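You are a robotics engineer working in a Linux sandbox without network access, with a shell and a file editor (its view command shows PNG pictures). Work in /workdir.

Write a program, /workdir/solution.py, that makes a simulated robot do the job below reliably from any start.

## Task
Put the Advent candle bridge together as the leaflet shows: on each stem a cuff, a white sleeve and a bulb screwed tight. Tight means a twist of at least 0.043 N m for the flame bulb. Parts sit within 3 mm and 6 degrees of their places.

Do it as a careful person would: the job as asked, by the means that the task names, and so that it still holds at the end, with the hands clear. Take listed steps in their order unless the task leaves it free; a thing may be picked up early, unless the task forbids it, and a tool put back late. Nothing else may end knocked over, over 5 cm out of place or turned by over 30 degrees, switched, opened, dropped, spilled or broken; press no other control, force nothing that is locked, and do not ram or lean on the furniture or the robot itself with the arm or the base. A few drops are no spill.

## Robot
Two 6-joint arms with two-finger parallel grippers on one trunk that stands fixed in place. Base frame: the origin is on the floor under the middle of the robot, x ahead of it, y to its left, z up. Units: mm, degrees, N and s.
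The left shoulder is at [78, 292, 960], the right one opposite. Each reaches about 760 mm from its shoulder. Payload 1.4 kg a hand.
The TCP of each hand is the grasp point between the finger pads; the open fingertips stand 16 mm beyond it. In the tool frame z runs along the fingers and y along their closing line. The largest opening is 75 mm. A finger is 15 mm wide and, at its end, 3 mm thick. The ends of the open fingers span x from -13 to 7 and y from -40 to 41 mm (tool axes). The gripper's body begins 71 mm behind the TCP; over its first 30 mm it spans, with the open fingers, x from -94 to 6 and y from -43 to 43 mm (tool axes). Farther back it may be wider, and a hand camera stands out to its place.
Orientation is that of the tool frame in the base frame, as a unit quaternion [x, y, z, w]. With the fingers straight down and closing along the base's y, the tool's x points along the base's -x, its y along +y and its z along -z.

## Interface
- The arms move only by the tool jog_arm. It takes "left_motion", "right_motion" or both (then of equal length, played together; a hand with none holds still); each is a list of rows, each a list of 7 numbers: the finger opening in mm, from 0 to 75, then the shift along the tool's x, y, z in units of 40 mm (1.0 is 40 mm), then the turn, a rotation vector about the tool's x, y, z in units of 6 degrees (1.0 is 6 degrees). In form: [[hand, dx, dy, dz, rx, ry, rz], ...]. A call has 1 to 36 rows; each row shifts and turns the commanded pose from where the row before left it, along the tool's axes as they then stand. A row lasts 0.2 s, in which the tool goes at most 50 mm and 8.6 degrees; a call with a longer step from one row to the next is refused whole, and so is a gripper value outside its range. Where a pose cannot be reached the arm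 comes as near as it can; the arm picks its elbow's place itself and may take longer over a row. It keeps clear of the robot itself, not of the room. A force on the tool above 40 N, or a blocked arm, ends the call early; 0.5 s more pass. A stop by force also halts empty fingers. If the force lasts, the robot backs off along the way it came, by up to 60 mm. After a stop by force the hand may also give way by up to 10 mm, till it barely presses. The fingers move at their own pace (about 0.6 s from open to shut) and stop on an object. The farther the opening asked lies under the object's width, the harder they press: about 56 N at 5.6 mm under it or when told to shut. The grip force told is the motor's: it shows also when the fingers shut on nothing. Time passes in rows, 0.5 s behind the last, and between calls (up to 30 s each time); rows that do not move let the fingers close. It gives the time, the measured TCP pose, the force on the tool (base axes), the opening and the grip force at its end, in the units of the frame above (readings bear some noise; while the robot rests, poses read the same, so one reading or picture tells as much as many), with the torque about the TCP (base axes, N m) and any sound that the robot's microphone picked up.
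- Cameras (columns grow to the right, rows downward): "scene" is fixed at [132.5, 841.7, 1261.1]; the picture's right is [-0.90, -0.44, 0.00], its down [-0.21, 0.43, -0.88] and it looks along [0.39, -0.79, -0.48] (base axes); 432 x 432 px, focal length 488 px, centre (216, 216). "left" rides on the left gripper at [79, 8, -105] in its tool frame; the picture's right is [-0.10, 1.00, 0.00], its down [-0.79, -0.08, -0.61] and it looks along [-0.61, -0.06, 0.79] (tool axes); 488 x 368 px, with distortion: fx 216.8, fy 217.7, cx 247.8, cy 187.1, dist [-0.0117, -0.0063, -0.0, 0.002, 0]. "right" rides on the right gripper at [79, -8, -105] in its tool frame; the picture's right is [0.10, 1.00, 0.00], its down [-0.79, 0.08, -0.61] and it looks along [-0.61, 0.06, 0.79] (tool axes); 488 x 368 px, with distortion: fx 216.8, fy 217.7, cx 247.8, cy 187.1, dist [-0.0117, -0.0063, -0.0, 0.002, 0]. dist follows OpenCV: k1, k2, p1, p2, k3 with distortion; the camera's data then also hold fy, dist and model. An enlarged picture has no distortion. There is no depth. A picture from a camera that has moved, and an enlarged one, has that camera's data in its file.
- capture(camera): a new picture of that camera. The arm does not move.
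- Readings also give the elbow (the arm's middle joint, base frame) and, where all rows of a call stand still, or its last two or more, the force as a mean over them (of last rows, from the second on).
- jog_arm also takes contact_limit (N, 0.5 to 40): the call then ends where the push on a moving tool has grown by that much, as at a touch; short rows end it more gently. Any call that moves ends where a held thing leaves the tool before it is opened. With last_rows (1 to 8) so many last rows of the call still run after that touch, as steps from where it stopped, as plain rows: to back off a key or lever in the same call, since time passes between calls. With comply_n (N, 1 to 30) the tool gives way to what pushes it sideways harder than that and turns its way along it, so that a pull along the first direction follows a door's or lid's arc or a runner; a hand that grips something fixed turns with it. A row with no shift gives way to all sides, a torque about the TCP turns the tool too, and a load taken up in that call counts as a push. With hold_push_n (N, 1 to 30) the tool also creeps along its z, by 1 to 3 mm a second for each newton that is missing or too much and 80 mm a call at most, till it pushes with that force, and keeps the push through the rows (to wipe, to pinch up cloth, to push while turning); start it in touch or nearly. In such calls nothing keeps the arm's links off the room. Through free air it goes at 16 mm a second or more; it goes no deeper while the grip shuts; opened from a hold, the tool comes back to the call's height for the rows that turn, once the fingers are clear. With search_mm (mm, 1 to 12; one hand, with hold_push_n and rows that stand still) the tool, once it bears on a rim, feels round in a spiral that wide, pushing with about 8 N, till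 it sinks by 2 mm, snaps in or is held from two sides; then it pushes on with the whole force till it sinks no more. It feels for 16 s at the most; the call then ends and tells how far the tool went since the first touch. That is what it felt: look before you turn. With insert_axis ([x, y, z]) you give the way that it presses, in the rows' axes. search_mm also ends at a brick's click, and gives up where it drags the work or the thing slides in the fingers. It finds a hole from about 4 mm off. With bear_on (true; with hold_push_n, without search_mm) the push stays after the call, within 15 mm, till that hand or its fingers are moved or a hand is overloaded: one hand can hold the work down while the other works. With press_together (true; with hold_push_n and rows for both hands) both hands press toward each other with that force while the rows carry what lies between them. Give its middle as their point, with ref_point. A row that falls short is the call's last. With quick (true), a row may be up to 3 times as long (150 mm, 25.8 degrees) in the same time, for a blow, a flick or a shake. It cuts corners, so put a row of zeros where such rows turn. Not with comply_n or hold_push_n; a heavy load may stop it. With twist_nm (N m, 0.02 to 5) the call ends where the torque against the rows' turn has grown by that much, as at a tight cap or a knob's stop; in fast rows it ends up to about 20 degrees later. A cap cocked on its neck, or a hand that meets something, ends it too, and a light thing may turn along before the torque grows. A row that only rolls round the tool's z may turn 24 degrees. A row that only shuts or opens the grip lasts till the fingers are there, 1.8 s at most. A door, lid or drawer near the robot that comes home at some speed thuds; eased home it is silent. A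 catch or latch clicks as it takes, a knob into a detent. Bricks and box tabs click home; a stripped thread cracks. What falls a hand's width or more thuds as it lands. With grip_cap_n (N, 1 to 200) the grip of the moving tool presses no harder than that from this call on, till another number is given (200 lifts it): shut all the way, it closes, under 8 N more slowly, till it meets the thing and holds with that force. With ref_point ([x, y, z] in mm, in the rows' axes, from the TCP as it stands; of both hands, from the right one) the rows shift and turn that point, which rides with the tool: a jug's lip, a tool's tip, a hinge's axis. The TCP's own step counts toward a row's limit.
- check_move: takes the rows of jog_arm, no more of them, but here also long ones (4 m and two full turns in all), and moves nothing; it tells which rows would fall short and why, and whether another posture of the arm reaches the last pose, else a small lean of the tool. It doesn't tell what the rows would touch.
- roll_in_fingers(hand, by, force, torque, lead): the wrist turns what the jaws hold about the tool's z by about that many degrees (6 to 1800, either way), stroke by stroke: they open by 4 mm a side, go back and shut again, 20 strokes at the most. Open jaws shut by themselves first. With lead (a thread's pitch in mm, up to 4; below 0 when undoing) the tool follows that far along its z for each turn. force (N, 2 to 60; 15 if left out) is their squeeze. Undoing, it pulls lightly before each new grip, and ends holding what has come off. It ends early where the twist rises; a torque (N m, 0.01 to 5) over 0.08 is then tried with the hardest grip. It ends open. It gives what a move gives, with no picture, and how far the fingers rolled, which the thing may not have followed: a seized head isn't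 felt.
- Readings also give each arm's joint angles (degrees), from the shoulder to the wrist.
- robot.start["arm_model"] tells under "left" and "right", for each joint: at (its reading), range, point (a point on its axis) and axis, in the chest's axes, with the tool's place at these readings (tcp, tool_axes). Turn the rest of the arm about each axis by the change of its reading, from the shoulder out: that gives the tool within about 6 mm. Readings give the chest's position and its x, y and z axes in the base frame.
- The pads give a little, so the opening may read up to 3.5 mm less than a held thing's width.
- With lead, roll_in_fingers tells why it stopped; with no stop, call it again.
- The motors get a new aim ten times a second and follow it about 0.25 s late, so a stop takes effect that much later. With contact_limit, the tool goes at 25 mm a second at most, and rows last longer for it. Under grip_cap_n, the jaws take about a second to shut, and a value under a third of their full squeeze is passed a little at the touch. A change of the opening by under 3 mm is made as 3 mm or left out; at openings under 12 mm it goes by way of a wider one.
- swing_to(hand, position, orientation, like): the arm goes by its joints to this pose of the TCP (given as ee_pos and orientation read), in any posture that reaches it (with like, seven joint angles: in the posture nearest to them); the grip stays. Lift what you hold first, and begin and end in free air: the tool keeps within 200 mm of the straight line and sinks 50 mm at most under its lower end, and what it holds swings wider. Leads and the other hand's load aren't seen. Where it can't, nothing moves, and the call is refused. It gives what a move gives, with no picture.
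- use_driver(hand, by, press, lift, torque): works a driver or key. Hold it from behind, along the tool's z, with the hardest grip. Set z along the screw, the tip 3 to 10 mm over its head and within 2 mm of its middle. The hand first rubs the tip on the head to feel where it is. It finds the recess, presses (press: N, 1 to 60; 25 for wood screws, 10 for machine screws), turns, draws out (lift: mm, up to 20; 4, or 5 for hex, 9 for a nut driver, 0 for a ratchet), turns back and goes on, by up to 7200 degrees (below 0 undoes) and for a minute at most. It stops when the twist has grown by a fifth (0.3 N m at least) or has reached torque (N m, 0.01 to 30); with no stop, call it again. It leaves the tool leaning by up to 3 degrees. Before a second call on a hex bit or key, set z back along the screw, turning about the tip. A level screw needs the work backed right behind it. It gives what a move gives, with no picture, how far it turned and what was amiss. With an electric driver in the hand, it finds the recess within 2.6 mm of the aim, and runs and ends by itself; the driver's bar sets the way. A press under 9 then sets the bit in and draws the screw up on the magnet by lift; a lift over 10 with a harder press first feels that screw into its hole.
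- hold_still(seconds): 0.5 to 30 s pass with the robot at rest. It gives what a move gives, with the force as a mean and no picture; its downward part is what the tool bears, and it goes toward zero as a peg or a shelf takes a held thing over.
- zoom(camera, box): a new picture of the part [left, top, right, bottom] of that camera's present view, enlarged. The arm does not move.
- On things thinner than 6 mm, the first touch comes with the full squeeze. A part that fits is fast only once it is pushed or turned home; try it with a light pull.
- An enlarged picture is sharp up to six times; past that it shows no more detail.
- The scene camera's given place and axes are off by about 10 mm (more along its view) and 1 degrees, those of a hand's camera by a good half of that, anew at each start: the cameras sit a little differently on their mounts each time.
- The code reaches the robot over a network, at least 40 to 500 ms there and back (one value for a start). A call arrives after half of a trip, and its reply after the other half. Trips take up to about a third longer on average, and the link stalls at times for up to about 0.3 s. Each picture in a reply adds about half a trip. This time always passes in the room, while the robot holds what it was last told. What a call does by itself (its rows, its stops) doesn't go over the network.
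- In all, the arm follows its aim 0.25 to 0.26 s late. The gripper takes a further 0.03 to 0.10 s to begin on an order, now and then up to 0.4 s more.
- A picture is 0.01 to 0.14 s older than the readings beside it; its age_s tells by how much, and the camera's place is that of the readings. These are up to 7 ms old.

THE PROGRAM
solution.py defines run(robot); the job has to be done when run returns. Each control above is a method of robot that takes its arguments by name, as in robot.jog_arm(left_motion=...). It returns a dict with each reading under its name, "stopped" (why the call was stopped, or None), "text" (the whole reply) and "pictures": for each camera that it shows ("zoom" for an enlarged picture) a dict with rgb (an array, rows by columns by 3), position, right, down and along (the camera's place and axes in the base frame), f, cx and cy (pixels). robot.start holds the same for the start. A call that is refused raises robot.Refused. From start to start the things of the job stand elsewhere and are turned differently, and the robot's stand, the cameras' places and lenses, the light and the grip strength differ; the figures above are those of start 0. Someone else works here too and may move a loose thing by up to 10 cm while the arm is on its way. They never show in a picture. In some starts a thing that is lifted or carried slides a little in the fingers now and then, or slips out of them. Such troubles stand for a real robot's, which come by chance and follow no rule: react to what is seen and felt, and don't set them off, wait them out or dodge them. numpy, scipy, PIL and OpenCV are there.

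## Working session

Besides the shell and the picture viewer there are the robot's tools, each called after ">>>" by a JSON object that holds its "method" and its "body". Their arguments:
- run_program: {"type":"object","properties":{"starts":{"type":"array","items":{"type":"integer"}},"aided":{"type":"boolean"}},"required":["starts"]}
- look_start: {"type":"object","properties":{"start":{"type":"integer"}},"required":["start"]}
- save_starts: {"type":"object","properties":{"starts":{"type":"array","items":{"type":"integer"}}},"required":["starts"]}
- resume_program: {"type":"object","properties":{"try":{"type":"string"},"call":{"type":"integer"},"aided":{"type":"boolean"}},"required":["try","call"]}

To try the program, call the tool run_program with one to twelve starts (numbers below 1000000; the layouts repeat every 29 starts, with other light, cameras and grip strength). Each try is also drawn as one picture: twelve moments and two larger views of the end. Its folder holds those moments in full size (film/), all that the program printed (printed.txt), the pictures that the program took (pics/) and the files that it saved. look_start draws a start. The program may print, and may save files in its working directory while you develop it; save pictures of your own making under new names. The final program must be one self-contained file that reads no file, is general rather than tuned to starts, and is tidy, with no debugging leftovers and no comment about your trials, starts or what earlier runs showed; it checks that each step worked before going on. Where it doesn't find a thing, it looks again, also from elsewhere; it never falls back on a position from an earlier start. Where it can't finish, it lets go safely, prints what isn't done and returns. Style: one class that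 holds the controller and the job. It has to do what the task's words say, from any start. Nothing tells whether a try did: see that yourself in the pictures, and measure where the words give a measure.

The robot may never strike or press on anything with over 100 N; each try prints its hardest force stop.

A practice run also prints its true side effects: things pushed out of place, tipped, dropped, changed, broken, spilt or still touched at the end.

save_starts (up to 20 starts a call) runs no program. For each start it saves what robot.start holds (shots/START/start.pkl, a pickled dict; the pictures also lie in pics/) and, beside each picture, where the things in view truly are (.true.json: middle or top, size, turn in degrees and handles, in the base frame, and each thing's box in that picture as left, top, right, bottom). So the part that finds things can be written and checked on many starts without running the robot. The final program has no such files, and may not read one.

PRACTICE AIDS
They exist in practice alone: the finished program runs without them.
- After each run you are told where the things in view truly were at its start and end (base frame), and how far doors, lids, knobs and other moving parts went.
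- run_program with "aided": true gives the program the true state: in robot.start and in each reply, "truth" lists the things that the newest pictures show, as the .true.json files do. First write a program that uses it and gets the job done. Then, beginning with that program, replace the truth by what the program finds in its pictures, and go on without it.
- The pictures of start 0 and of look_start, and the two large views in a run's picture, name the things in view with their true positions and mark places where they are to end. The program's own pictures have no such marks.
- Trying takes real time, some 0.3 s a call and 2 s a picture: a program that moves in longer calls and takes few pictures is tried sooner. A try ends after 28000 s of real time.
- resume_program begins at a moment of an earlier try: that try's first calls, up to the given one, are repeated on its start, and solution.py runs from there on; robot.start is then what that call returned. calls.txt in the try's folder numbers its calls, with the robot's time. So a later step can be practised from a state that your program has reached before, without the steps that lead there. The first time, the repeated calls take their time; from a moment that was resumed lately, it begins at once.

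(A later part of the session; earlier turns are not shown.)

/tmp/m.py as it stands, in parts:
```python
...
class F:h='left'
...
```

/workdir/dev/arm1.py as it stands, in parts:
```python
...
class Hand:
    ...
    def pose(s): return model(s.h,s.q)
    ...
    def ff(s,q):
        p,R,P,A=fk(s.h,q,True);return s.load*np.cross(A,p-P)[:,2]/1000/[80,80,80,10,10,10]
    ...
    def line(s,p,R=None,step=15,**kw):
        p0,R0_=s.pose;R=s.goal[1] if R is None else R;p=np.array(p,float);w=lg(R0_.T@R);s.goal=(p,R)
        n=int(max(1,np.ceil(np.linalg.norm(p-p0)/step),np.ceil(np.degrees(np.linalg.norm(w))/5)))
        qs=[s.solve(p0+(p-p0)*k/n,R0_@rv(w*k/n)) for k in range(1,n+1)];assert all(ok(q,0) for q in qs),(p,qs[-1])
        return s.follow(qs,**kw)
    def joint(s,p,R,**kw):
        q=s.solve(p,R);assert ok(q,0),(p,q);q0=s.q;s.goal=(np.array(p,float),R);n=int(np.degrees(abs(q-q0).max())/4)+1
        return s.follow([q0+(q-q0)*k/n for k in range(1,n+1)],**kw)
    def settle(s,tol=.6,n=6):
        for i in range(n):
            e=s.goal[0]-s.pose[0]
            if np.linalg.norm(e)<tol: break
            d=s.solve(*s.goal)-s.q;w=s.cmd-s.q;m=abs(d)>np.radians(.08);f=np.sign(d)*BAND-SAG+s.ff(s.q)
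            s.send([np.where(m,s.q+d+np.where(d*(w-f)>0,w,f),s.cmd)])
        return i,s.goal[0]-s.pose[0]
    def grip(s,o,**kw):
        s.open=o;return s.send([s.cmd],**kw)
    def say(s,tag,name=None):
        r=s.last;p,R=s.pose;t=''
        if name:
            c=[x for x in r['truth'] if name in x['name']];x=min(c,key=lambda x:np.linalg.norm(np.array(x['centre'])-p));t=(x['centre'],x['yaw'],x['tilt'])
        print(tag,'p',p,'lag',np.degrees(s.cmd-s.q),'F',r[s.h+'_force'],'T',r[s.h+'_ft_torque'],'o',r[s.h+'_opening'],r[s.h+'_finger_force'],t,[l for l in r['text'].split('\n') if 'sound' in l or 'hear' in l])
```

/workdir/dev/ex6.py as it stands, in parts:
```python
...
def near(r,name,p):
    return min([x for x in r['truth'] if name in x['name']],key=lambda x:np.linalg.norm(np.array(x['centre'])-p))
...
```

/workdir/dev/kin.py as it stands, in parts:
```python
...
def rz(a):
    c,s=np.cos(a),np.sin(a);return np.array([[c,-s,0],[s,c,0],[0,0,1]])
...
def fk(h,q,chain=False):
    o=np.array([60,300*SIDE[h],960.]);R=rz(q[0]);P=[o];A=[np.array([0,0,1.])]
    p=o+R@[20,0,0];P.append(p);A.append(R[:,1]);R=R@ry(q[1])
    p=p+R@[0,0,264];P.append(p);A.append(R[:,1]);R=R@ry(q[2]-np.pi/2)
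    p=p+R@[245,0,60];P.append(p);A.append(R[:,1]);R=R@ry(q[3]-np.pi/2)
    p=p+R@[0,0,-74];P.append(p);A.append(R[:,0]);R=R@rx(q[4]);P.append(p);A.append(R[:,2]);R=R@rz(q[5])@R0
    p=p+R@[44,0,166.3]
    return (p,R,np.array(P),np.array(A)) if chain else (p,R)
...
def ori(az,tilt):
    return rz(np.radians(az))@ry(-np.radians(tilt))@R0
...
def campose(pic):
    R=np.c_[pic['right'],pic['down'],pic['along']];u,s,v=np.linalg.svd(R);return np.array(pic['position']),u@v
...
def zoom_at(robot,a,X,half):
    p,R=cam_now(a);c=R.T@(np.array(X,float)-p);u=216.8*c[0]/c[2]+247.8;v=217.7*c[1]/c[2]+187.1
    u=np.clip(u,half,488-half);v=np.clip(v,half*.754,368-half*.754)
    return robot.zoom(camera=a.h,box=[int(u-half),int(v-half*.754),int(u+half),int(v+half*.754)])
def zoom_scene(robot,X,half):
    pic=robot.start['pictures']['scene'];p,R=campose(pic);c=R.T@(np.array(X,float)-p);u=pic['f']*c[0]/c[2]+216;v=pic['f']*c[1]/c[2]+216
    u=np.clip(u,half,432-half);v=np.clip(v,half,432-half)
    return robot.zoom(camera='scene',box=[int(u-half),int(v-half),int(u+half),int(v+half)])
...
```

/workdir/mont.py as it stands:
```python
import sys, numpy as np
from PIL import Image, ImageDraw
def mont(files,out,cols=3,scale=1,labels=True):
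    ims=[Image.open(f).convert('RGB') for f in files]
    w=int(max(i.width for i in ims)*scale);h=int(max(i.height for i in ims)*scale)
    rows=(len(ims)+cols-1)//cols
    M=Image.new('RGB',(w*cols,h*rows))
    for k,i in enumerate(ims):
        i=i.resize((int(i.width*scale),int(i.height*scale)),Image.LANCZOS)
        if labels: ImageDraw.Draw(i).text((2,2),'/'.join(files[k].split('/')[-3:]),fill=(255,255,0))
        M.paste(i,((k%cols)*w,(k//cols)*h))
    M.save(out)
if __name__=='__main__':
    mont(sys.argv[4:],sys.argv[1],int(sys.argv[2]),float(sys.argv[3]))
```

```bash
cd /workdir && ls runs/012_start0/pics/*.png; python3 mont.py tmp/a.png 3 1 $(ls runs/012_start0/pics/*.png | tail -5)
```

```text
runs/012_start0/pics/000_left.png
runs/012_start0/pics/000_right.png
runs/012_start0/pics/000_scene.png
runs/012_start0/pics/045_zoom.png
runs/012_start0/pics/055_left.png
runs/012_start0/pics/072_zoom.png
runs/012_start0/pics/073_zoom.png
runs/012_start0/pics/079_zoom.png
```

View /workdir/tmp/a.png

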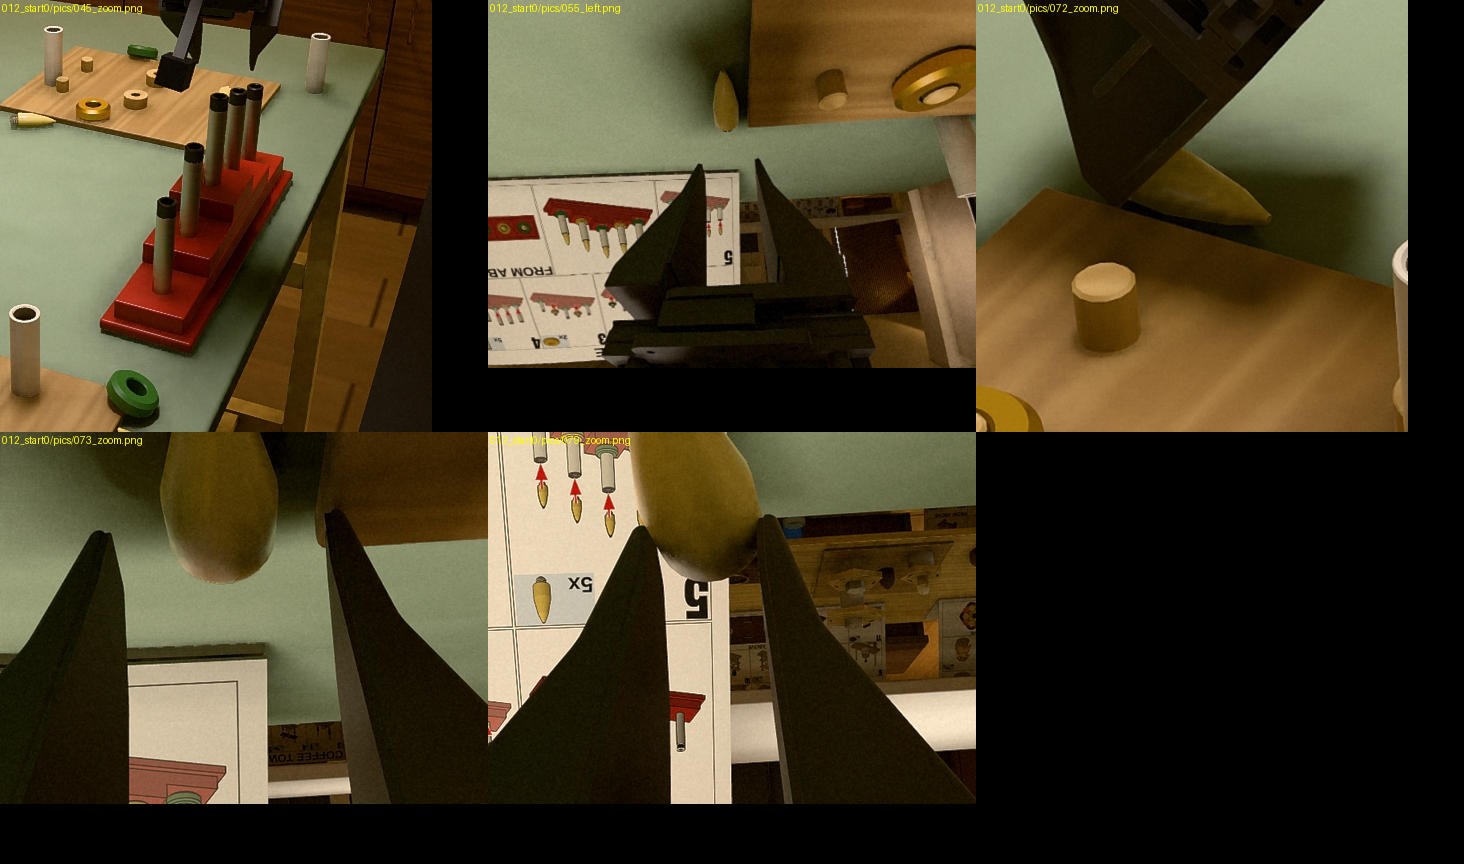

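```bash
cd /workdir && python3 - <<'EOF'
s=open('dev/ex6.py').read()
s=s[:s.index('def run')]
open('dev/exc.py','w').write(s)
EOF
grep -n zoom runs/012_start0/calls.txt | head -3
cat > dev/ex7.py <<'EOF'
def run(robot):
    L=Hand(robot,'left')
    B=np.array([579,238.5,747.5]);d=rz(np.radians(3))[:,0];R=ori(3,35);P=B+3*d;P[2]=757.5
    L.open=24;L.joint(P+[-60,0,150],R);L.line(P+10*up);L.settle();L.line(P);print(L.settle(n=2));L.say('at','bulb');zoom_scene(robot,B,30)
    L.grip(0,grip_cap_n=25);L.say('shut','bulb');L.line(P+[0,0,20]);L.say('up','bulb');zoom_at(robot,L,fk('left',L.q)[0],70)
    p,R=L.pose;t=near(L.last,'bulb',p);c=R.T@(t['centre']-p);a=R.T@(rz(np.radians(183))@[np.sin(np.radians(t['tilt'])),0,np.cos(np.radians(t['tilt']))]);a[1]=0;a/=np.linalg.norm(a)
    lean=np.degrees(np.arctan2(-a[0],-a[2]));print('in hand',c,a,lean)
    L.line(P+[-100,0,200])
    b=near(L.last,'base',p);S=np.array(b['centre'])+rz(np.radians(b['yaw']))@[124,0,0];S[2]=855;print(b,S)
    R=ori(70,lean);print(R@a);end=c-26.5*a;P=S-R@end
    L.joint(P+60*up,R);L.line(P+6*up);print(L.settle());L.say('hover','bulb');zoom_scene(robot,S+15*up,36);robot.capture(camera='left')
    for z in(3,0,-3,-6,-9,-12): L.line(P+z*up);L.say('down %d'%z,'bulb')
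    zoom_scene(robot,S+15*up,36)
    L.grip(30);L.say('open','bulb');zoom_scene(robot,S+15*up,36)
    L.line(L.pose[0]-R@[0,0,40]);L.say('away','bulb');zoom_scene(robot,S+15*up,36)
EOF
cat dev/kin.py dev/arm1.py dev/exc.py dev/ex7.py > solution.py
```

```text
38:38 43.0 s zoom
61:61 66.6 s zoom
62:62 66.9 s zoom
```

>>> {"method": "resume_program", "body": {"try": "012_start0", "call": 37, "aided": true}}

```text
start 0: the program crashed; ended at 58 s after 12 calls; force stops 0; side effects: none; picture: runs/013_start0/film.png
truly, at the start (base frame, mm): stepped candle base middle [470.0, 3.0, 817.0], turned 171.0 degrees; candle cuff middle [430.0, 439.0, 755.0], turned 78.0 degrees; candle sleeve middle [623.0, 431.0, 775.0], turned 33.0 degrees; candle cuff middle [560.0, 360.0, 755.0], turned 99.0 degrees; candle sleeve middle [407.0, 284.0, 783.0], turned -78.0 degrees; candle cuff middle [329.0, 262.0, 754.0], turned 114.0 degrees; candle sleeve middle [452.0, 322.0, 783.0], turned -46.0 degrees; candle cuff middle [543.0, -184.0, 755.0], turned -106.0 degrees; candle sleeve middle [329.0, -376.0, 775.0], turned -4.0 degrees; candle cuff middle [553.0, -379.0, 753.0], turned 7.0 degrees; candle sleeve middle [622.0, -249.0, 783.0], turned 76.0 degrees; flame bulb middle [509.0, 478.0, 748.0], turned 80.0 degrees; flame bulb middle [579.0, 240.0, 747.0], turned 93.0 degrees; flame bulb middle [306.0, 312.0, 748.0], turned -129.0 degrees; flame bulb middle [601.0, -145.0, 747.0], turned 126.0 degrees; flame bulb middle [415.0, -272.0, 755.0], turned 8.0 degrees
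truly, at the end (base frame, mm): stepped candle base middle [344.0, 24.0, 817.0], turned 89.0 degrees; candle cuff middle [430.0, 439.0, 755.0], turned 78.0 degrees; candle sleeve middle [623.0, 431.0, 775.0], turned 33.0 degrees; candle cuff middle [560.0, 360.0, 755.0], turned 99.0 degrees; candle sleeve middle [407.0, 284.0, 783.0], turned -78.0 degrees; candle cuff middle [329.0, 262.0, 754.0], turned 114.0 degrees; candle sleeve middle [452.0, 322.0, 783.0], turned -46.0 degrees; candle cuff middle [543.0, -184.0, 755.0], turned -106.0 degrees; candle sleeve middle [329.0, -376.0, 775.0], turned -4.0 degrees; candle cuff middle [553.0, -379.0, 753.0], turned 7.0 degrees; candle sleeve middle [622.0, -249.0, 783.0], turned 76.0 degrees; flame bulb middle [509.0, 478.0, 748.0], turned 80.0 degrees; flame bulb middle [579.0, 240.0, 747.0], turned 93.0 degrees; flame bulb middle [306.0, 312.0, 748.0], turned -129.0 degrees; flame bulb middle [601.0, -145.0, 747.0], turned 126.0 degrees; flame bulb middle [415.0, -272.0, 755.0], turned 8.0 degrees
(1, array([ 0.47, -1.03,  0.64]))
at p [581.53 239.69 756.86] lag [ 0.17  1.24 -0.55 -0.55  0.47 -0.37] F [-5.3, 1.1, 1.9] T [0.02, 0.01, 0.0] o 23.4 0.0 ([579.0, 240.0, 747.0], 93.0, 96) []
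Traceback (most recent call last):
  File "solution.py", line 180, in run
    L.open=24;L.joint(P+[-60,0,150],R);L.line(P+10*up);L.settle();L.line(P);print(L.settle(n=2));L.say('at','bulb');zoom_scene(robot,B,30)
                                                                                                                    ~~~~~~~~~~^^^^^^^^^^^^
  File "solution.py", line 78, in zoom_scene
    pic=robot.start['pictures']['scene'];p,R=campose(pic);c=R.T@(np.array(X,float)-p);u=pic['f']*c[0]/c[2]+216;v=pic['f']*c[1]/c[2]+216
        ~~~~~~~~~~~~~~~~~~~~~~~^^^^^^^^^
KeyError: 'scene'
```

```bash
cd /workdir && python3 - <<'EOF'
s=open('dev/kin.py').read()
s=s.replace("pic=robot.start['pictures']['scene'];p,R=campose(pic)","pic=dict(position=[132.5,841.7,1261.1],right=[-.9,-.44,0],down=[-.21,.43,-.88],along=[.39,-.79,-.48],f=488);p,R=campose(pic)")
open('dev/kin.py','w').write(s)
EOF
cat dev/kin.py dev/arm1.py dev/exc.py dev/ex7.py > solution.py
```

```text
(no output)
```

>>> {"method": "resume_program", "body": {"try": "012_start0", "call": 37, "aided": true}}

```text
start 0: the program ran to its end; ended at 85 s after 38 calls; force stops 0; side effects: none; picture: runs/014_start0/film.png
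truly, at the start (base frame, mm): stepped candle base middle [470.0, 3.0, 817.0], turned 171.0 degrees; candle cuff middle [430.0, 439.0, 755.0], turned 78.0 degrees; candle sleeve middle [623.0, 431.0, 775.0], turned 33.0 degrees; candle cuff middle [560.0, 360.0, 755.0], turned 99.0 degrees; candle sleeve middle [407.0, 284.0, 783.0], turned -78.0 degrees; candle cuff middle [329.0, 262.0, 754.0], turned 114.0 degrees; candle sleeve middle [452.0, 322.0, 783.0], turned -46.0 degrees; candle cuff middle [543.0, -184.0, 755.0], turned -106.0 degrees; candle sleeve middle [329.0, -376.0, 775.0], turned -4.0 degrees; candle cuff middle [553.0, -379.0, 753.0], turned 7.0 degrees; candle sleeve middle [622.0, -249.0, 783.0], turned 76.0 degrees; flame bulb middle [509.0, 478.0, 748.0], turned 80.0 degrees; flame bulb middle [579.0, 240.0, 747.0], turned 93.0 degrees; flame bulb middle [306.0, 312.0, 748.0], turned -129.0 degrees; flame bulb middle [601.0, -145.0, 747.0], turned 126.0 degrees; flame bulb middle [415.0, -272.0, 755.0], turned 8.0 degrees
truly, at the end (base frame, mm): stepped candle base middle [344.0, 26.0, 817.0], turned 89.0 degrees; candle cuff middle [430.0, 439.0, 755.0], turned 78.0 degrees; candle sleeve middle [623.0, 431.0, 775.0], turned 33.0 degrees; candle cuff middle [560.0, 360.0, 755.0], turned 99.0 degrees; candle sleeve middle [407.0, 284.0, 783.0], turned -78.0 degrees; candle cuff middle [329.0, 262.0, 754.0], turned 114.0 degrees; candle sleeve middle [452.0, 322.0, 783.0], turned -46.0 degrees; candle cuff middle [543.0, -184.0, 755.0], turned -106.0 degrees; candle sleeve middle [329.0, -376.0, 775.0], turned -4.0 degrees; candle cuff middle [553.0, -379.0, 753.0], turned 7.0 degrees; candle sleeve middle [622.0, -249.0, 783.0],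 turned 76.0 degrees; flame bulb middle [509.0, 478.0, 748.0], turned 80.0 degrees; flame bulb middle [347.0, 150.0, 878.0], turned 125.0 degrees; flame bulb middle [306.0, 312.0, 748.0], turned -129.0 degrees; flame bulb middle [601.0, -145.0, 747.0], turned 126.0 degrees; flame bulb middle [415.0, -272.0, 755.0], turned 8.0 degrees
(1, array([-0.01, -0.64, -0.44]))
at p [582.01 239.29 757.94] lag [ 0.25 -0.6   0.21  0.45  0.34 -0.38] F [-1.5, -0.7, -1.0] T [-0.06, 0.0, -0.03] o 23.4 0.1 ([579.0, 240.0, 747.0], 93.0, 96) []
shut p [581.79 240.25 757.76] lag [ 0.18 -0.62  0.23  0.35  0.26 -0.24] F [1.2, -0.3, 0.2] T [-0.03, -0.07, -0.04] o 15.9 21.7 ([579.0, 239.0, 747.0], 98.0, 96) []
up p [578.81 237.29 771.8 ] lag [-0.1  -1.3  -0.42  0.09 -0.45  0.1 ] F [-1.5, 1.0, -1.8] T [0.01, -0.04, 0.01] o 15.9 21.9 ([576.0, 238.0, 760.0], 98.0, 95) []
in hand [8.9  0.86 8.23] [ 0.87  0.   -0.49] -60.95229173260991
{'name': 'stepped candle base', 'centre': [344.0, 24.0, 817.0], 'size': [324.0, 80.0, 155.0], 'yaw': 89.0, 'tilt': 0, 'foot_top_z': [740.0, 895.0]} [346.16 147.98 855.  ]
[ 0. -0.  1.]
(5, array([ 1.05, -0.86, -0.52]))
hover p [349.86 159.36 884.23] lag [ 0.09  0.45  0.27  0.21 -0.4  -0.42] F [0.5, -0.2, 0.5] T [0.05, 0.0, 0.01] o 15.9 21.7 ([346.0, 150.0, 886.0], 124.0, 1) []
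down 3 p [353.67 157.76 881.07] lag [-0.12  0.21  0.11 -0.51  0.43 -0.08] F [1.1, 0.2, -0.9] T [-0.08, 0.0, 0.0] o 15.9 22.2 ([350.0, 150.0, 883.0], 124.0, 1) []
down 0 p [352.21 159.2  878.46] lag [ 0.13  0.58  0.46 -0.23  0.47 -0.58] F [-0.2, 0.6, 0.6] T [0.02, 0.04, 0.02] o 15.9 21.9 ([348.0, 150.0, 880.0], 124.0, 0) []
down -3 p [350.87 157.96 876.2 ] lag [-0.13  0.6   0.59 -0.6   0.41  0.03] F [0.2, 1.0, 2.0] T [0.06, 0.05, -0.06] o 15.9 22.0 ([347.0, 150.0, 878.0], 124.0, 0) []
down -6 p [351.49 159.   876.01] lag [ 0.18  0.94  0.62 -1.12 -0.37  0.78] F [-1.3, 0.4, 2.7] T [0.0, -0.08, -0.02] o 15.9 21.8 ([347.0, 150.0, 878.0], 124.0, 0) []
down -9 p [351.15 158.54 875.8 ] lag [-0.31  1.37  0.58 -1.54  0.6   0.73] F [-0.7, 1.0, 2.8] T [-0.04, -0.03, 0.02] o 15.9 21.0 ([347.0, 150.0, 878.0], 124.0, 0) []
down -12 p [350.68 157.62 875.62] lag [-0.19  1.73  0.54 -1.99  0.8   0.77] F [-0.1, 1.2, 5.0] T [0.06, -0.06, -0.06] o 15.9 22.0 ([347.0, 150.0, 878.0], 125.0, 0) []
open p [350.95 158.11 876.49] lag [-0.3   1.85  0.56 -2.11  0.83  0.86] F [-0.3, 0.6, 0.0] T [0.0, 0.02, 0.0] o 29.7 0.1 ([347.0, 150.0, 878.0], 125.0, 0) []
away p [364.42 190.51 897.53] lag [ 0.35  0.35 -0.15  0.3   0.73 -0.22] F [-4.7, -2.1, 2.2] T [-0.03, -0.03, 0.1] o 29.7 0.0 ([347.0, 150.0, 878.0], 125.0, 0) []
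```

```bash
cd /workdir && python3 mont.py tmp/a.png 4 0.8 $(ls runs/014_start0/pics/*.png | tail -7); tail -8 runs/014_start0/calls.txt
```

```text
68 79.4 s jog_arm
69 80.4 s jog_arm
70 81.3 s jog_arm
71 81.5 s zoom
72 83.0 s jog_arm
73 83.2 s zoom
74 84.7 s jog_arm
75 84.9 s zoom
```

View /workdir/tmp/a.png

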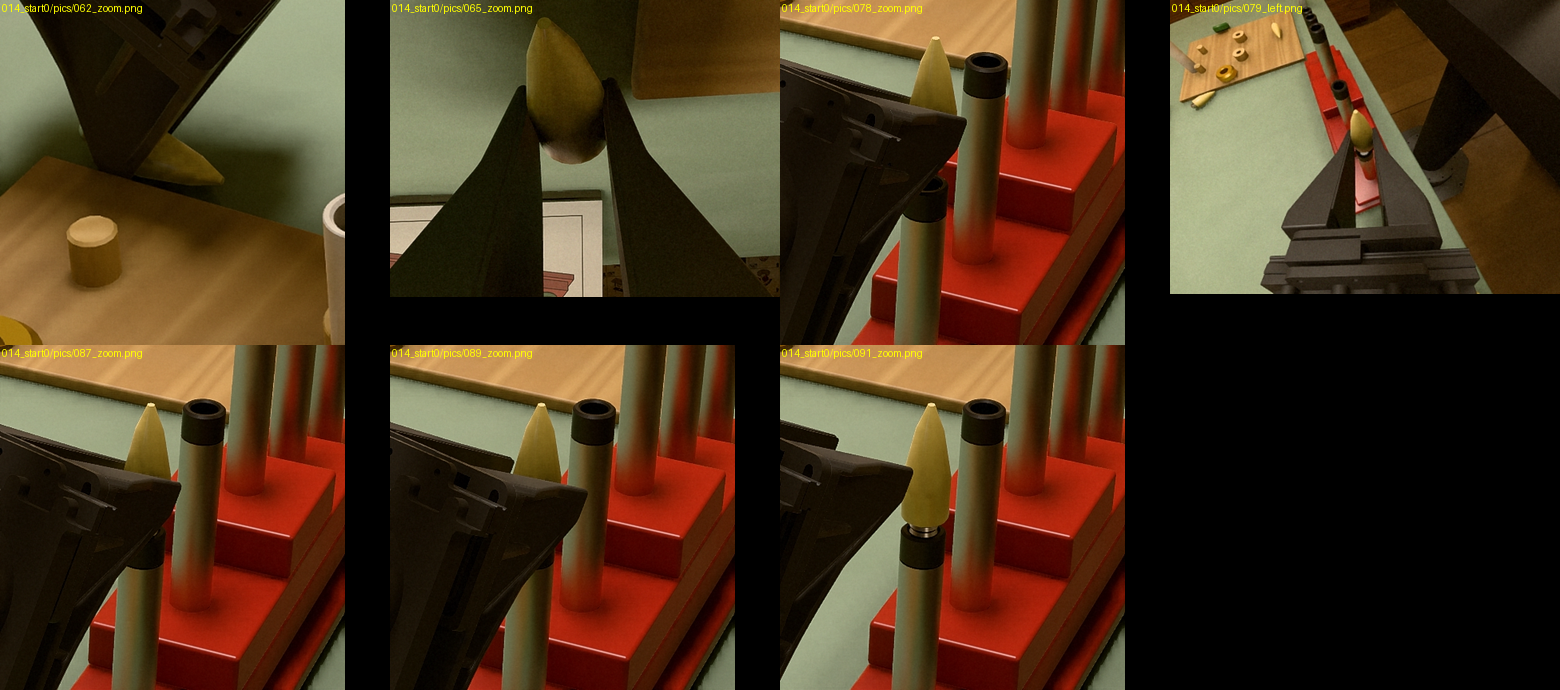

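```bash
cd /workdir
cat > dev/ex8.py <<'EOF'
def run(robot):
    L=Hand(robot,'left');S=np.array([346.5,150,881.])
    L.open=30;L.line(L.pose[0]+50*up);L.joint(S+55*up,ori(40,0))
    for k in range(7):
        L.line(S+(25*up if k==0 else 0),ori(45,0));L.line(S);L.settle();L.say('at','bulb')
        L.grip(0,grip_cap_n=10);L.say('shut','bulb')
        for a in range(45,-136,-20)[1:]:
            L.line(S,ori(a,0));L.say('az %d'%a,'bulb')
        L.grip(30);L.say('open','bulb');zoom_scene(robot,S-10*up,36)
        S[2]=near(L.last,'bulb',S)['centre'][2]+3
        L.line(S,ori(-45,0))
EOF
cat dev/kin.py dev/arm1.py dev/exc.py dev/ex8.py > solution.py
```

```text
(no output)
```

>>> {"method": "resume_program", "body": {"try": "014_start0", "call": 75, "aided": true}}

```text
start 0: the program ran to its end; ended at 316 s after 144 calls; force stops 0; side effects: none; picture: runs/015_start0/film.png
truly, at the start (base frame, mm): stepped candle base middle [470.0, 3.0, 817.0], turned 171.0 degrees; candle cuff middle [430.0, 439.0, 755.0], turned 78.0 degrees; candle sleeve middle [623.0, 431.0, 775.0], turned 33.0 degrees; candle cuff middle [560.0, 360.0, 755.0], turned 99.0 degrees; candle sleeve middle [407.0, 284.0, 783.0], turned -78.0 degrees; candle cuff middle [329.0, 262.0, 754.0], turned 114.0 degrees; candle sleeve middle [452.0, 322.0, 783.0], turned -46.0 degrees; candle cuff middle [543.0, -184.0, 755.0], turned -106.0 degrees; candle sleeve middle [329.0, -376.0, 775.0], turned -4.0 degrees; candle cuff middle [553.0, -379.0, 753.0], turned 7.0 degrees; candle sleeve middle [622.0, -249.0, 783.0], turned 76.0 degrees; flame bulb middle [509.0, 478.0, 748.0], turned 80.0 degrees; flame bulb middle [579.0, 240.0, 747.0], turned 93.0 degrees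; flame bulb middle [306.0, 312.0, 748.0], turned -129.0 degrees; flame bulb middle [601.0, -145.0, 747.0], turned 126.0 degrees; flame bulb middle [415.0, -272.0, 755.0], turned 8.0 degrees
truly, at the end (base frame, mm): stepped candle base middle [344.0, 27.0, 817.0], turned 89.0 degrees; candle cuff middle [430.0, 439.0, 755.0], turned 78.0 degrees; candle sleeve middle [623.0, 431.0, 775.0], turned 33.0 degrees; candle cuff middle [560.0, 360.0, 755.0], turned 99.0 degrees; candle sleeve middle [407.0, 284.0, 783.0], turned -78.0 degrees; candle cuff middle [329.0, 262.0, 754.0], turned 114.0 degrees; candle sleeve middle [452.0, 322.0, 783.0], turned -46.0 degrees; candle cuff middle [543.0, -184.0, 755.0], turned -106.0 degrees; candle sleeve middle [329.0, -376.0, 775.0], turned -4.0 degrees; candle cuff middle [553.0, -379.0, 753.0], turned 7.0 degrees; candle sleeve middle [622.0, -249.0, 783.0], turned 76.0 degrees; flame bulb middle [509.0, 478.0, 748.0], turned 80.0 degrees; flame bulb middle [347.0, 151.0, 872.0], turned 124.0 degrees; flame bulb middle [306.0, 312.0, 748.0], turned -129.0 degrees; flame bulb middle [601.0, -145.0, 747.0], turned 126.0 degrees; flame bulb middle [415.0, -272.0, 755.0], turned 8.0 degrees
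.03, 0.07] o 15.9 10.9 ([347.0, 151.0, 872.0], 169.0, 0) []
az -115 p [347.71 149.13 876.02] lag [-0.24 -0.82  0.66 -0.29  0.21 -0.63] F [2.2, -1.1, 1.4] T [-0.11, 0.01, 0.06] o 15.9 10.9 ([347.0, 151.0, 872.0], 149.0, 0) []
az -135 p [348.08 150.79 875.92] lag [ 0.05 -0.57  0.29  0.02  0.12 -0.57] F [4.7, -2.6, -0.4] T [0.02, 0.03, 0.13] o 15.9 10.9 ([347.0, 151.0, 872.0], 130.0, 0) []
open p [348.08 150.94 875.81] lag [ 0.08 -0.57  0.25  0.05  0.02 -0.52] F [1.6, -2.1, 0.3] T [0.04, 0.0, 0.07] o 29.7 0.0 ([347.0, 151.0, 872.0], 130.0, 0) []
at p [346.65 151.02 875.52] lag [ 0.17 -0.46 -0.65  0.61  0.33 -0.15] F [-1.3, 0.6, -1.3] T [-0.04, -0.02, 0.0] o 29.7 0.0 ([347.0, 151.0, 872.0], 130.0, 0) []
shut p [347.09 151.24 876.01] lag [ 0.04 -0.4  -0.63  0.61  0.46 -0.21] F [-0.5, 0.2, -0.2] T [-0.03, 0.01, -0.02] o 15.9 10.8 ([347.0, 151.0, 872.0], 130.0, 0) []
az 25 p [347.13 150.26 875.75] lag [-0.38  0.41 -0.45  0.47  0.45 -0.6 ] F [-1.6, 1.3, 0.1] T [0.06, 0.05, 0.07] o 15.6 9.3 ([347.0, 151.0, 872.0], 124.0, 0) []
az 5 p [347.21 150.47 875.9 ] lag [-0.39  0.69 -0.75  0.77  0.24 -1.12] F [-2.4, 1.7, 0.3] T [0.04, -0.05, 0.08] o 15.6 9.7 ([347.0, 151.0, 872.0], 124.0, 0) []
az -15 p [346.49 150.38 876.15] lag [-0.56  0.52 -0.53  0.41 -0.04 -0.47] F [0.8, 1.2, -0.2] T [-0.04, -0.02, 0.11] o 15.3 8.4 ([347.0, 151.0, 872.0], 124.0, 0) []
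az -35 p [346.93 150.38 875.99] lag [-0.2   0.42  0.59 -0.6  -0.03 -0.93] F [0.7, 0.2, 1.0] T [0.03, -0.01, 0.06] o 15.6 9.2 ([347.0, 151.0, 872.0], 124.0, 0) []
az -55 p [347.37 149.45 876.24] lag [-0.35 -0.75  0.9  -0.75 -0.38 -0.69] F [3.0, -2.1, 2.5] T [0.05, -0.04, 0.12] o 15.3 8.5 ([347.0, 151.0, 872.0], 124.0, 0) []
az -75 p [347.27 149.69 876.1 ] lag [-0.35 -0.43  0.46 -0.22 -0.43 -1.06] F [1.9, -0.9, 2.7] T [-0.02, -0.02, 0.12] o 15.6 8.7 ([347.0, 151.0, 872.0], 124.0, 0) []
az -95 p [347.57 147.9  876.14] lag [-0.24 -0.59  0.72 -0.19 -0.22 -1.19] F [2.3, 0.3, 0.8] T [-0.02, -0.05, 0.1] o 15.9 10.8 ([347.0, 151.0, 872.0], 123.0, 0) []
az -115 p [347.85 149.73 876.09] lag [-0.39 -0.44  0.45 -0.14  0.45 -0.63] F [4.4, -2.1, 0.6] T [-0.03, 0.07, 0.16] o 15.9 11.1 ([347.0, 151.0, 872.0], 123.0, 0) []
az -135 p [347.83 150.6  875.9 ] lag [ 0.09 -0.47  0.42 -0.16  0.39 -0.86] F [2.1, -2.3, 0.1] T [0.0, 0.05, 0.12] o 15.9 11.3 ([347.0, 151.0, 872.0], 123.0, 0) []
open p [347.77 150.11 875.83] lag [ 0.18 -0.5   0.44 -0.18  0.36 -0.62] F [0.5, -2.5, 0.5] T [-0.02, 0.02, 0.03] o 30.0 0.0 ([347.0, 151.0, 872.0], 124.0, 0) []
```

```bash
cd /workdir && cut -c1-200 $(ls -d runs/015*)/printed.txt | head -70
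```

```text
at p [347.4  149.69 880.1 ] lag [-0.24  0.34 -0.72  0.03  0.35  0.34] F [-3.7, 2.6, -0.2] T [0.0, 0.04, 0.0] o 29.7 0.1 ([347.0, 150.0, 878.0], 125.0, 0) []
shut p [347.62 149.61 880.13] lag [-0.16  0.35 -0.69  0.07  0.21  0.34] F [-1.6, 0.8, 0.1] T [-0.02, -0.01, -0.01] o 15.9 11.6 ([347.0, 150.0, 878.0], 125.0, 0) []
az 25 p [346.89 149.55 880.55] lag [-0.27  0.16 -0.41  0.53 -0.4  -0.55] F [-3.7, 2.0, -0.6] T [-0.07, -0.04, 0.08] o 15.9 11.3 ([347.0, 150.0, 878.0], 106.0, 0) []
az 5 p [347.24 149.45 880.47] lag [-0.49  0.34 -0.68  0.91  0.   -0.71] F [-2.3, 0.6, -2.8] T [0.12, 0.05, 0.09] o 15.9 11.2 ([347.0, 150.0, 877.0], 86.0, 0) []
az -15 p [347.54 149.8  880.36] lag [-0.4   0.17 -0.44  0.7   0.49 -0.77] F [-2.2, 0.5, 0.4] T [0.08, 0.06, 0.05] o 15.9 11.1 ([347.0, 150.0, 877.0], 66.0, 0) []
az -35 p [347.89 149.34 880.39] lag [-0.41 -0.86  0.63  0.77  0.61 -0.74] F [3.7, -1.7, -0.2] T [0.07, -0.02, 0.07] o 15.9 11.4 ([347.0, 150.0, 877.0], 46.0, 0) []
az -55 p [348.86 148.85 880.43] lag [-0.24 -0.69  0.45  0.25  0.4  -0.62] F [4.4, -3.4, 0.8] T [0.02, 0.08, 0.05] o 15.9 11.1 ([348.0, 150.0, 877.0], 25.0, 0) []
az -75 p [348.24 148.85 880.17] lag [-0.43 -0.95  0.72  0.53 -0.17 -0.51] F [4.1, -2.6, 2.1] T [-0.06, -0.06, 0.03] o 15.9 11.2 ([348.0, 150.0, 877.0], 6.0, 0) []
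az -95 p [348.99 148.76 880.44] lag [-0.34 -0.79  0.54  0.16  0.44 -0.28] F [5.2, -1.8, 0.1] T [-0.05, 0.09, 0.03] o 15.9 11.2 ([348.0, 150.0, 877.0], -14.0, 0) []
az -115 p [348.7  149.03 880.06] lag [-0.33 -0.87  0.5   0.16  0.35 -0.49] F [0.6, 0.5, -1.3] T [-0.02, -0.02, 0.07] o 15.9 11.8 ([348.0, 150.0, 877.0], -33.0, 0) []
az -135 p [348.88 149.9  879.88] lag [ 0.26 -1.12  0.68 -0.03 -0.03 -1.  ] F [2.6, -1.2, -1.1] T [-0.05, 0.0, 0.04] o 15.9 11.5 ([348.0, 150.0, 877.0], -53.0, 0) []
open p [349.09 150.36 880.59] lag [ 0.11 -0.82  0.49  0.08  0.07 -0.65] F [2.6, -2.6, -1.0] T [0.02, -0.02, 0.04] o 29.7 0.1 ([348.0, 150.0, 877.0], -53.0, 0) []
at p [345.88 149.83 880.64] lag [ 0.22  0.39  0.49  0.34 -0.19 -0.36] F [1.3, -1.4, 1.3] T [-0.01, -0.01, 0.03] o 29.7 0.0 ([348.0, 150.0, 877.0], -53.0, 0) []
shut p [346.26 148.8  880.  ] lag [ 0.24  0.39  0.32  0.77  0.05 -0.42] F [-0.3, 0.8, 0.7] T [-0.03, -0.05, 0.01] o 16.2 12.5 ([348.0, 150.0, 877.0], -53.0, 0) []
az 25 p [345.75 148.81 880.04] lag [-0.07  0.41 -0.63  0.54  0.44 -0.96] F [-2.7, 1.9, -1.9] T [-0.06, 0.01, 0.04] o 16.2 12.3 ([348.0, 150.0, 877.0], -72.0, 0) []
az 5 p [345.45 149.85 879.99] lag [-0.27  0.69 -1.02  0.84  0.51 -0.87] F [-2.2, -0.3, -1.5] T [0.05, 0.08, 0.05] o 16.2 12.3 ([348.0, 150.0, 877.0], -91.0, 0) []
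az -15 p [345.99 150.69 879.96] lag [-0.37  0.65 -0.96  0.83  0.51 -0.56] F [-1.3, -0.3, -0.8] T [0.0, 0.04, 0.06] o 16.2 12.2 ([348.0, 150.0, 876.0], -111.0, 0) []
az -35 p [346.27 151.34 879.81] lag [-0.51  0.31 -0.58  0.38  0.61 -0.35] F [-3.7, 1.4, -1.6] T [0.01, -0.03, 0.06] o 16.2 12.2 ([348.0, 150.0, 876.0], -132.0, 0) []
az -55 p [348.3  151.39 880.06] lag [-0.51 -0.74  0.58 -0.38  0.29 -0.44] F [5.1, -2.5, 0.1] T [0.03, 0.12, 0.09] o 16.2 12.1 ([348.0, 150.0, 876.0], -152.0, 0) []
az -75 p [348.58 151.21 879.59] lag [-0.58 -0.72  0.45 -0.09 -0.66 -0.61] F [0.4, 1.0, -0.2] T [-0.05, 0.02, 0.08] o 16.2 12.2 ([348.0, 150.0, 876.0], -171.0, 0) []
az -95 p [349.18 150.96 879.68] lag [-0.61 -0.82  0.6  -0.1  -0.64 -0.55] F [3.6, -0.4, 1.4] T [-0.03, 0.04, 0.0] o 16.2 12.1 ([348.0, 150.0, 876.0], 168.0, 0) []
az -115 p [348.3  151.26 879.52] lag [-0.43 -0.72  0.34 -0.01 -0.9  -0.72] F [0.1, 2.0, -3.5] T [-0.01, -0.14, 0.01] o 16.2 12.1 ([347.0, 150.0, 876.0], 148.0, 0) []
az -135 p [348.47 150.6  879.27] lag [-0.37 -0.7   0.24  0.19 -0.85 -0.46] F [3.7, -0.9, 0.0] T [-0.08, 0.01, 0.07] o 16.2 12.3 ([346.0, 150.0, 876.0], 127.0, 0) []
open p [347.97 150.07 879.47] lag [-0.32 -0.55  0.14  0.23 -0.69 -0.27] F [3.9, -2.7, 0.3] T [0.03, -0.02, -0.02] o 30.3 0.1 ([346.0, 150.0, 876.0], 126.0, 0) []
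at p [346.5  151.08 880.54] lag [ 0.15 -0.69 -0.13 -0.14  0.35  0.47] F [1.7, -0.3, -0.9] T [-0.04, -0.01, -0.02] o 30.3 0.1 ([346.0, 150.0, 876.0], 126.0, 0) []
shut p [347.23 150.98 881.63] lag [ 0.08 -0.52 -0.08 -0.09  0.42  0.39] F [-0.2, 0.1, -0.1] T [0.0, 0.02, -0.02] o 15.6 13.9 ([346.0, 150.0, 876.0], 126.0, 0) []
az 25 p [345.86 149.9  881.25] lag [-0.18  0.73 -0.5   0.23  0.31 -0.54] F [-1.2, 1.1, 0.0] T [-0.03, 0.01, 0.07] o 15.6 14.2 ([346.0, 150.0, 876.0], 107.0, 0) []
az 5 p [345.97 149.97 881.08] lag [-0.21  0.78 -0.61  0.39  0.22 -0.57] F [-2.8, 1.9, -0.1] T [-0.03, -0.02, 0.01] o 15.6 14.5 ([346.0, 150.0, 876.0], 87.0, 0) []
az -15 p [346.25 150.13 880.93] lag [-0.3   0.85 -0.74  0.59  0.2  -0.65] F [-2.8, 1.1, -0.7] T [0.01, 0.04, 0.02] o 15.6 14.1 ([346.0, 150.0, 876.0], 68.0, 0) []
az -35 p [346.3  150.34 880.78] lag [-0.43  0.73 -0.63  0.47  0.41 -0.44] F [-2.9, 0.9, 0.3] T [0.02, -0.06, 0.05] o 15.6 14.4 ([346.0, 150.0, 875.0], 48.0, 0) []
az -55 p [347.57 149.72 881.11] lag [-0.35 -0.23  0.45 -0.29  0.5  -0.29] F [4.8, -1.5, 2.2] T [-0.01, 0.07, 0.06] o 15.6 14.5 ([347.0, 150.0, 875.0], 28.0, 0) []
az -75 p [348.06 149.78 880.88] lag [-0.23 -0.53  0.73 -0.46  0.09 -0.8 ] F [2.5, -1.0, 4.0] T [-0.1, 0.0, 0.02] o 15.6 13.9 ([347.0, 150.0, 875.0], 8.0, 0) []
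az -95 p [347.95 149.72 880.66] lag [-0.44 -0.52  0.72 -0.47 -0.36 -0.49] F [0.3, -0.7, 0.2] T [0.07, -0.1, 0.04] o 15.6 15.0 ([347.0, 150.0, 875.0], -12.0, 0) []
az -115 p [348.14 149.8  880.58] lag [-0.38 -0.45  0.58 -0.26 -0.45 -0.64] F [2.5, -1.1, 2.6] T [-0.04, -0.02, 0.06] o 15.6 13.4 ([347.0, 150.0, 875.0], -32.0, 0) []
az -135 p [348.55 151.07 880.44] lag [-0.07 -0.35  0.4  -0.13 -0.51 -0.51] F [-0.4, 0.8, 1.0] T [-0.06, 0.0, 0.05] o 15.6 14.4 ([347.0, 150.0, 875.0], -52.0, 0) []
open p [348.2  150.27 880.07] lag [-0.01 -0.36  0.35 -0.05 -0.34 -0.37] F [1.6, -1.4, 0.0] T [0.02, -0.01, 0.01] o 29.7 0.0 ([347.0, 150.0, 875.0], -52.0, 0) []
at p [346.98 150.17 877.92] lag [-0.31 -0.73  0.54 -0.43  0.42  0.55] F [3.6, -1.4, -0.6] T [-0.01, 0.02, 0.02] o 29.7 0.0 ([347.0, 150.0, 875.0], -52.0, 0) []
shut p [347.25 149.53 877.68] lag [-0.1  -0.46  0.2   0.06  0.14  0.16] F [2.0, 0.2, 1.5] T [-0.01, 0.03, 0.0] o 15.9 11.9 ([347.0, 150.0, 875.0], -51.0, 0) []
az 25 p [346.56 149.29 877.49] lag [-0.28  0.3  -0.62  0.72 -0.27 -0.65] F [-1.5, 1.2, -0.1] T [0.01, -0.08, 0.1] o 15.9 11.8 ([347.0, 150.0, 875.0], -71.0, 0) []
az 5 p [346.76 149.93 877.4 ] lag [-0.3   0.26 -0.57  0.67  0.45 -0.53] F [-2.3, 1.7, 0.4] T [-0.04, 0.06, 0.06] o 15.9 11.8 ([347.0, 150.0, 875.0], -91.0, 0) []
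az -15 p [347.37 150.02 877.45] lag [-0.38  0.34 -0.64  0.87  0.51 -0.4 ] F [0.7, -0.6, 0.4] T [0.03, 0.02, 0.06] o 15.9 12.1 ([347.0, 150.0, 875.0], -111.0, 0) []
az -35 p [346.89 150.4  877.68] lag [-0.35 -0.7   0.44  0.61  0.44 -0.49] F [3.0, -0.5, -0.2] T [-0.08, 0.06, 0.05] o 15.9 10.9 ([347.0, 150.0, 875.0], -131.0, 0) []
az -55 p [348.14 150.06 877.44] lag [-0.39 -0.67  0.39 -0.    0.38 -0.26] F [2.3, -1.9, 1.4] T [-0.03, 0.03, 0.05] o 15.9 11.6 ([347.0, 150.0, 874.0], -152.0, 0) []
az -75 p [348.85 149.84 877.31] lag [-0.32 -0.94  0.67 -0.15  0.08 -0.3 ] F [3.5, -1.3, 1.5] T [-0.12, 0.0, 0.03] o 15.9 11.3 ([348.0, 150.0, 874.0], -172.0, 0) []
az -95 p [348.82 149.54 877.11] lag [-0.48 -1.07  0.82 -0.27 -0.39 -0.35] F [3.0, -1.2, 1.1] T [0.03, -0.04, 0.04] o 15.9 10.9 ([348.0, 150.0, 874.0], 168.0, 0) []
az -115 p [348.47 149.59 876.7 ] lag [-0.48 -0.77  0.31  0.23 -0.28 -0.14] F [3.0, -1.6, 0.5] T [0.04, 0.03, 0.01] o 15.9 11.8 ([348.0, 150.0, 874.0], 147.0, 0) []
az -135 p [349.04 149.61 876.91] lag [-0.34 -0.94  0.48  0.21  0.16 -0.57] F [2.3, -0.8, 0.4] T [-0.06, 0.03, 0.04] o 15.9 11.7 ([348.0, 150.0, 874.0], 128.0, 0) []
open p [348.67 149.11 877.  ] lag [-0.17 -0.92  0.45  0.21  0.06 -0.6 ] F [1.7, -0.5, -0.8] T [-0.03, -0.01, 0.04] o 30.0 0.1 ([348.0, 150.0, 874.0], 128.0, 0) []
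at p [344.12 151.97 874.42] lag [ 0.2  -0.71  0.12  0.69  0.23  0.28] F [2.9, -1.6, -0.4] T [-0.01, 0.01, 0.04] o 30.0 0.0 ([348.0, 150.0, 874.0], 128.0, 0) []
shut p [346.17 149.88 874.49] lag [ 0.26 -0.69  0.11  1.35  0.53 -0.02] F [1.6, -0.8, -0.6] T [0.02, 0.09, -0.02] o 15.9 11.0 ([348.0, 150.0, 874.0], 127.0, 0) []
az 25 p [345.58 149.1  874.29] lag [-0.11  0.03 -0.8   0.83  0.56 -0.84] F [-0.5, 1.5, 1.6] T [-0.02, 0.03, 0.05] o 15.9 10.1 ([348.0, 150.0, 874.0], 108.0, 0) []
az 5 p [345.64 149.74 874.42] lag [-0.14  0.14 -0.9   0.89  0.39 -0.92] F [-2.0, 0.7, 0.1] T [0.0, 0.02, 0.03] o 15.9 10.7 ([348.0, 150.0, 874.0], 88.0, 0) []
az -15 p [346.15 150.37 874.39] lag [-0.38 -0.03 -0.71  0.75  0.5  -0.51] F [-1.3, -0.2, -0.9] T [0.06, -0.03, 0.05] o 15.9 10.2 ([348.0, 150.0, 874.0], 68.0, 0) []
az -35 p [346.51 151.18 874.62] lag [-0.44 -0.91 -0.8   0.82  0.45 -0.44] F [-1.7, 0.5, -3.0] T [0.13, 0.05, 0.02] o 15.9 9.7 ([348.0, 150.0, 874.0], 48.0, 0) []
az -55 p [347.93 151.43 874.35] lag [-0.53 -0.9   0.15  0.17  0.25 -0.38] F [1.6, -0.7, 0.3] T [0.0, 0.0, 0.01] o 15.9 10.5 ([348.0, 150.0, 874.0], 28.0, 0) []
az -75 p [348.16 151.74 874.33] lag [-0.42 -1.06  0.29  0.65 -0.28 -0.34] F [2.3, 0.2, -0.3] T [-0.05, -0.01, 0.06] o 15.9 10.7 ([348.0, 150.0, 873.0], 7.0, 0) []
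az -95 p [348.65 151.16 873.98] lag [-0.54 -0.92  0.05  0.48 -0.68 -0.18] F [3.4, -1.8, -0.2] T [-0.01, 0.01, 0.02] o 15.9 10.1 ([348.0, 150.0, 873.0], -12.0, 0) []
az -115 p [348.35 151.34 873.88] lag [-0.55 -0.91 -0.02  1.41 -0.66 -0.11] F [5.0, -2.6, -0.5] T [-0.02, 0.01, 0.07] o 15.9 10.0 ([348.0, 150.0, 873.0], -32.0, 0) []
az -135 p [347.09 151.06 873.81] lag [-0.42 -1.09  0.18  1.1  -0.59 -0.61] F [3.6, -0.6, -0.5] T [-0.04, -0.09, 0.04] o 15.9 10.6 ([346.0, 151.0, 873.0], -52.0, 0) []
open p [344.89 151.31 873.6 ] lag [-0.21 -1.14  0.2   0.55 -0.61 -0.59] F [2.4, -1.6, -1.1] T [0.01, -0.03, 0.04] o 30.0 0.0 ([346.0, 151.0, 873.0], -52.0, 0) []
at p [347.05 148.71 875.34] lag [-0.14 -0.7  -0.79 -0.04  0.53  0.36] F [-0.9, 1.3, -1.6] T [0.0, 0.0, -0.02] o 30.0 0.0 ([346.0, 151.0, 873.0], -52.0, 0) []
shut p [346.74 150.08 876.92] lag [-0.09 -0.57 -0.51 -0.66  0.03  0.44] F [-0.6, -0.2, 0.4] T [0.01, 0.03, -0.07] o 16.2 5.8 ([346.0, 151.0, 873.0], -52.0, 0) []
az 25 p [346.04 150.29 876.58] lag [-0.33  0.74 -0.92  0.81 -0.41 -0.52] F [-2.0, 1.3, -0.5] T [0.07, 0.03, 0.06] o 16.2 5.8 ([346.0, 151.0, 873.0], -72.0, 0) []
az 5 p [346.48 150.07 876.6 ] lag [-0.43  0.55 -0.69  0.66 -0.14 -0.47] F [-0.2, 1.1, 0.0] T [0.05, 0.02, 0.06] o 16.2 5.6 ([346.0, 151.0, 873.0], -92.0, 0) []
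az -15 p [346.97 150.32 876.46] lag [-0.36  0.2  -0.24  0.24  0.44 -0.35] F [-0.8, -0.2, -0.4] T [-0.02, 0.0, 0.04] o 16.2 6.0 ([346.0, 151.0, 873.0], -112.0, 0) []
az -35 p [347.53 149.71 876.59] lag [-0.3  -0.53  0.48 -0.25  0.4  -0.34] F [4.5, -2.6, 0.7] T [0.03, 0.01, 0.03] o 16.2 6.1 ([346.0, 151.0, 873.0], -132.0, 0) []
az -55 p [347.58 149.3  876.35] lag [-0.28 -0.81  0.77 -0.51  0.39 -0.54] F [1.7, -1.7, 0.8] T [-0.01, -0.03, 0.03] o 16.2 5.6 ([346.0, 151.0, 873.0], -151.0, 0) []
az -75 p [347.51 149.36 876.36] lag [-0.28 -0.47  0.34 -0.03  0.39 -0.45] F [2.7, -1.6, 0.0] T [-0.03, 0.08, 0.0] o 16.2 5.8 ([346.0, 151.0, 873.0], -171.0, 0) []
az -95 p [347.86 149.23 876.28] lag [-0.27 -0.62  0.5  -0.12  0.3  -0.46] F [2.0, -1.2, 0.8] T [0.0, 0.03, 0.07] o 15.9 10.9 ([347.0, 151.0, 872.0], 169.0, 0) []
az -115 p [347.71 149.13 876.02] lag [-0.24 -0.82  0.66 -0.29  0.21 -0.63] F [2.2, -1.1, 1.4] T [-0.11, 0.01, 0.06] o 15.9 10.9 ([347.0, 151.0, 872.0], 149.0, 0) []
```

```bash
cd /workdir
tail -3 runs/015_start0/calls.txt
cat > dev/ex8.py <<'EOF'
def run(robot):
    L=Hand(robot,'left');S=np.array([347,151,876.]);L.open=30
    for cap in (0,5,10,15,20,28,40,200):
        L.line(S,ori(20,0));L.settle(n=2)
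        if cap: L.grip(0,grip_cap_n=cap);L.say('shut','bulb')
        T=[];G=[];F=[]
        for a in range(20,-81,-10)[1:]:
            r=L.line(S,ori(a,0));T.append(r['left_ft_torque'][2]);G.append(np.degrees(L.cmd-L.q)[5]);F.append(r['left_finger_force'])
            extra=[l for l in r['text'].split('\n') if l.split(':')[0] not in ('t','truth') and not l.startswith(('left','right','chest'))]
            if extra:print(a,str(extra)[:300])
        print(cap,'T',np.array(T),np.mean(T).round(3),'lag',np.mean(G).round(2),np.mean(F).round(1));L.say('end','bulb')
        L.grip(30)
EOF
cat dev/kin.py dev/arm1.py dev/exc.py dev/ex8.py > solution.py
```

```text
217 311.6 s jog_arm
218 311.8 s zoom
219 316.2 s jog_arm
```

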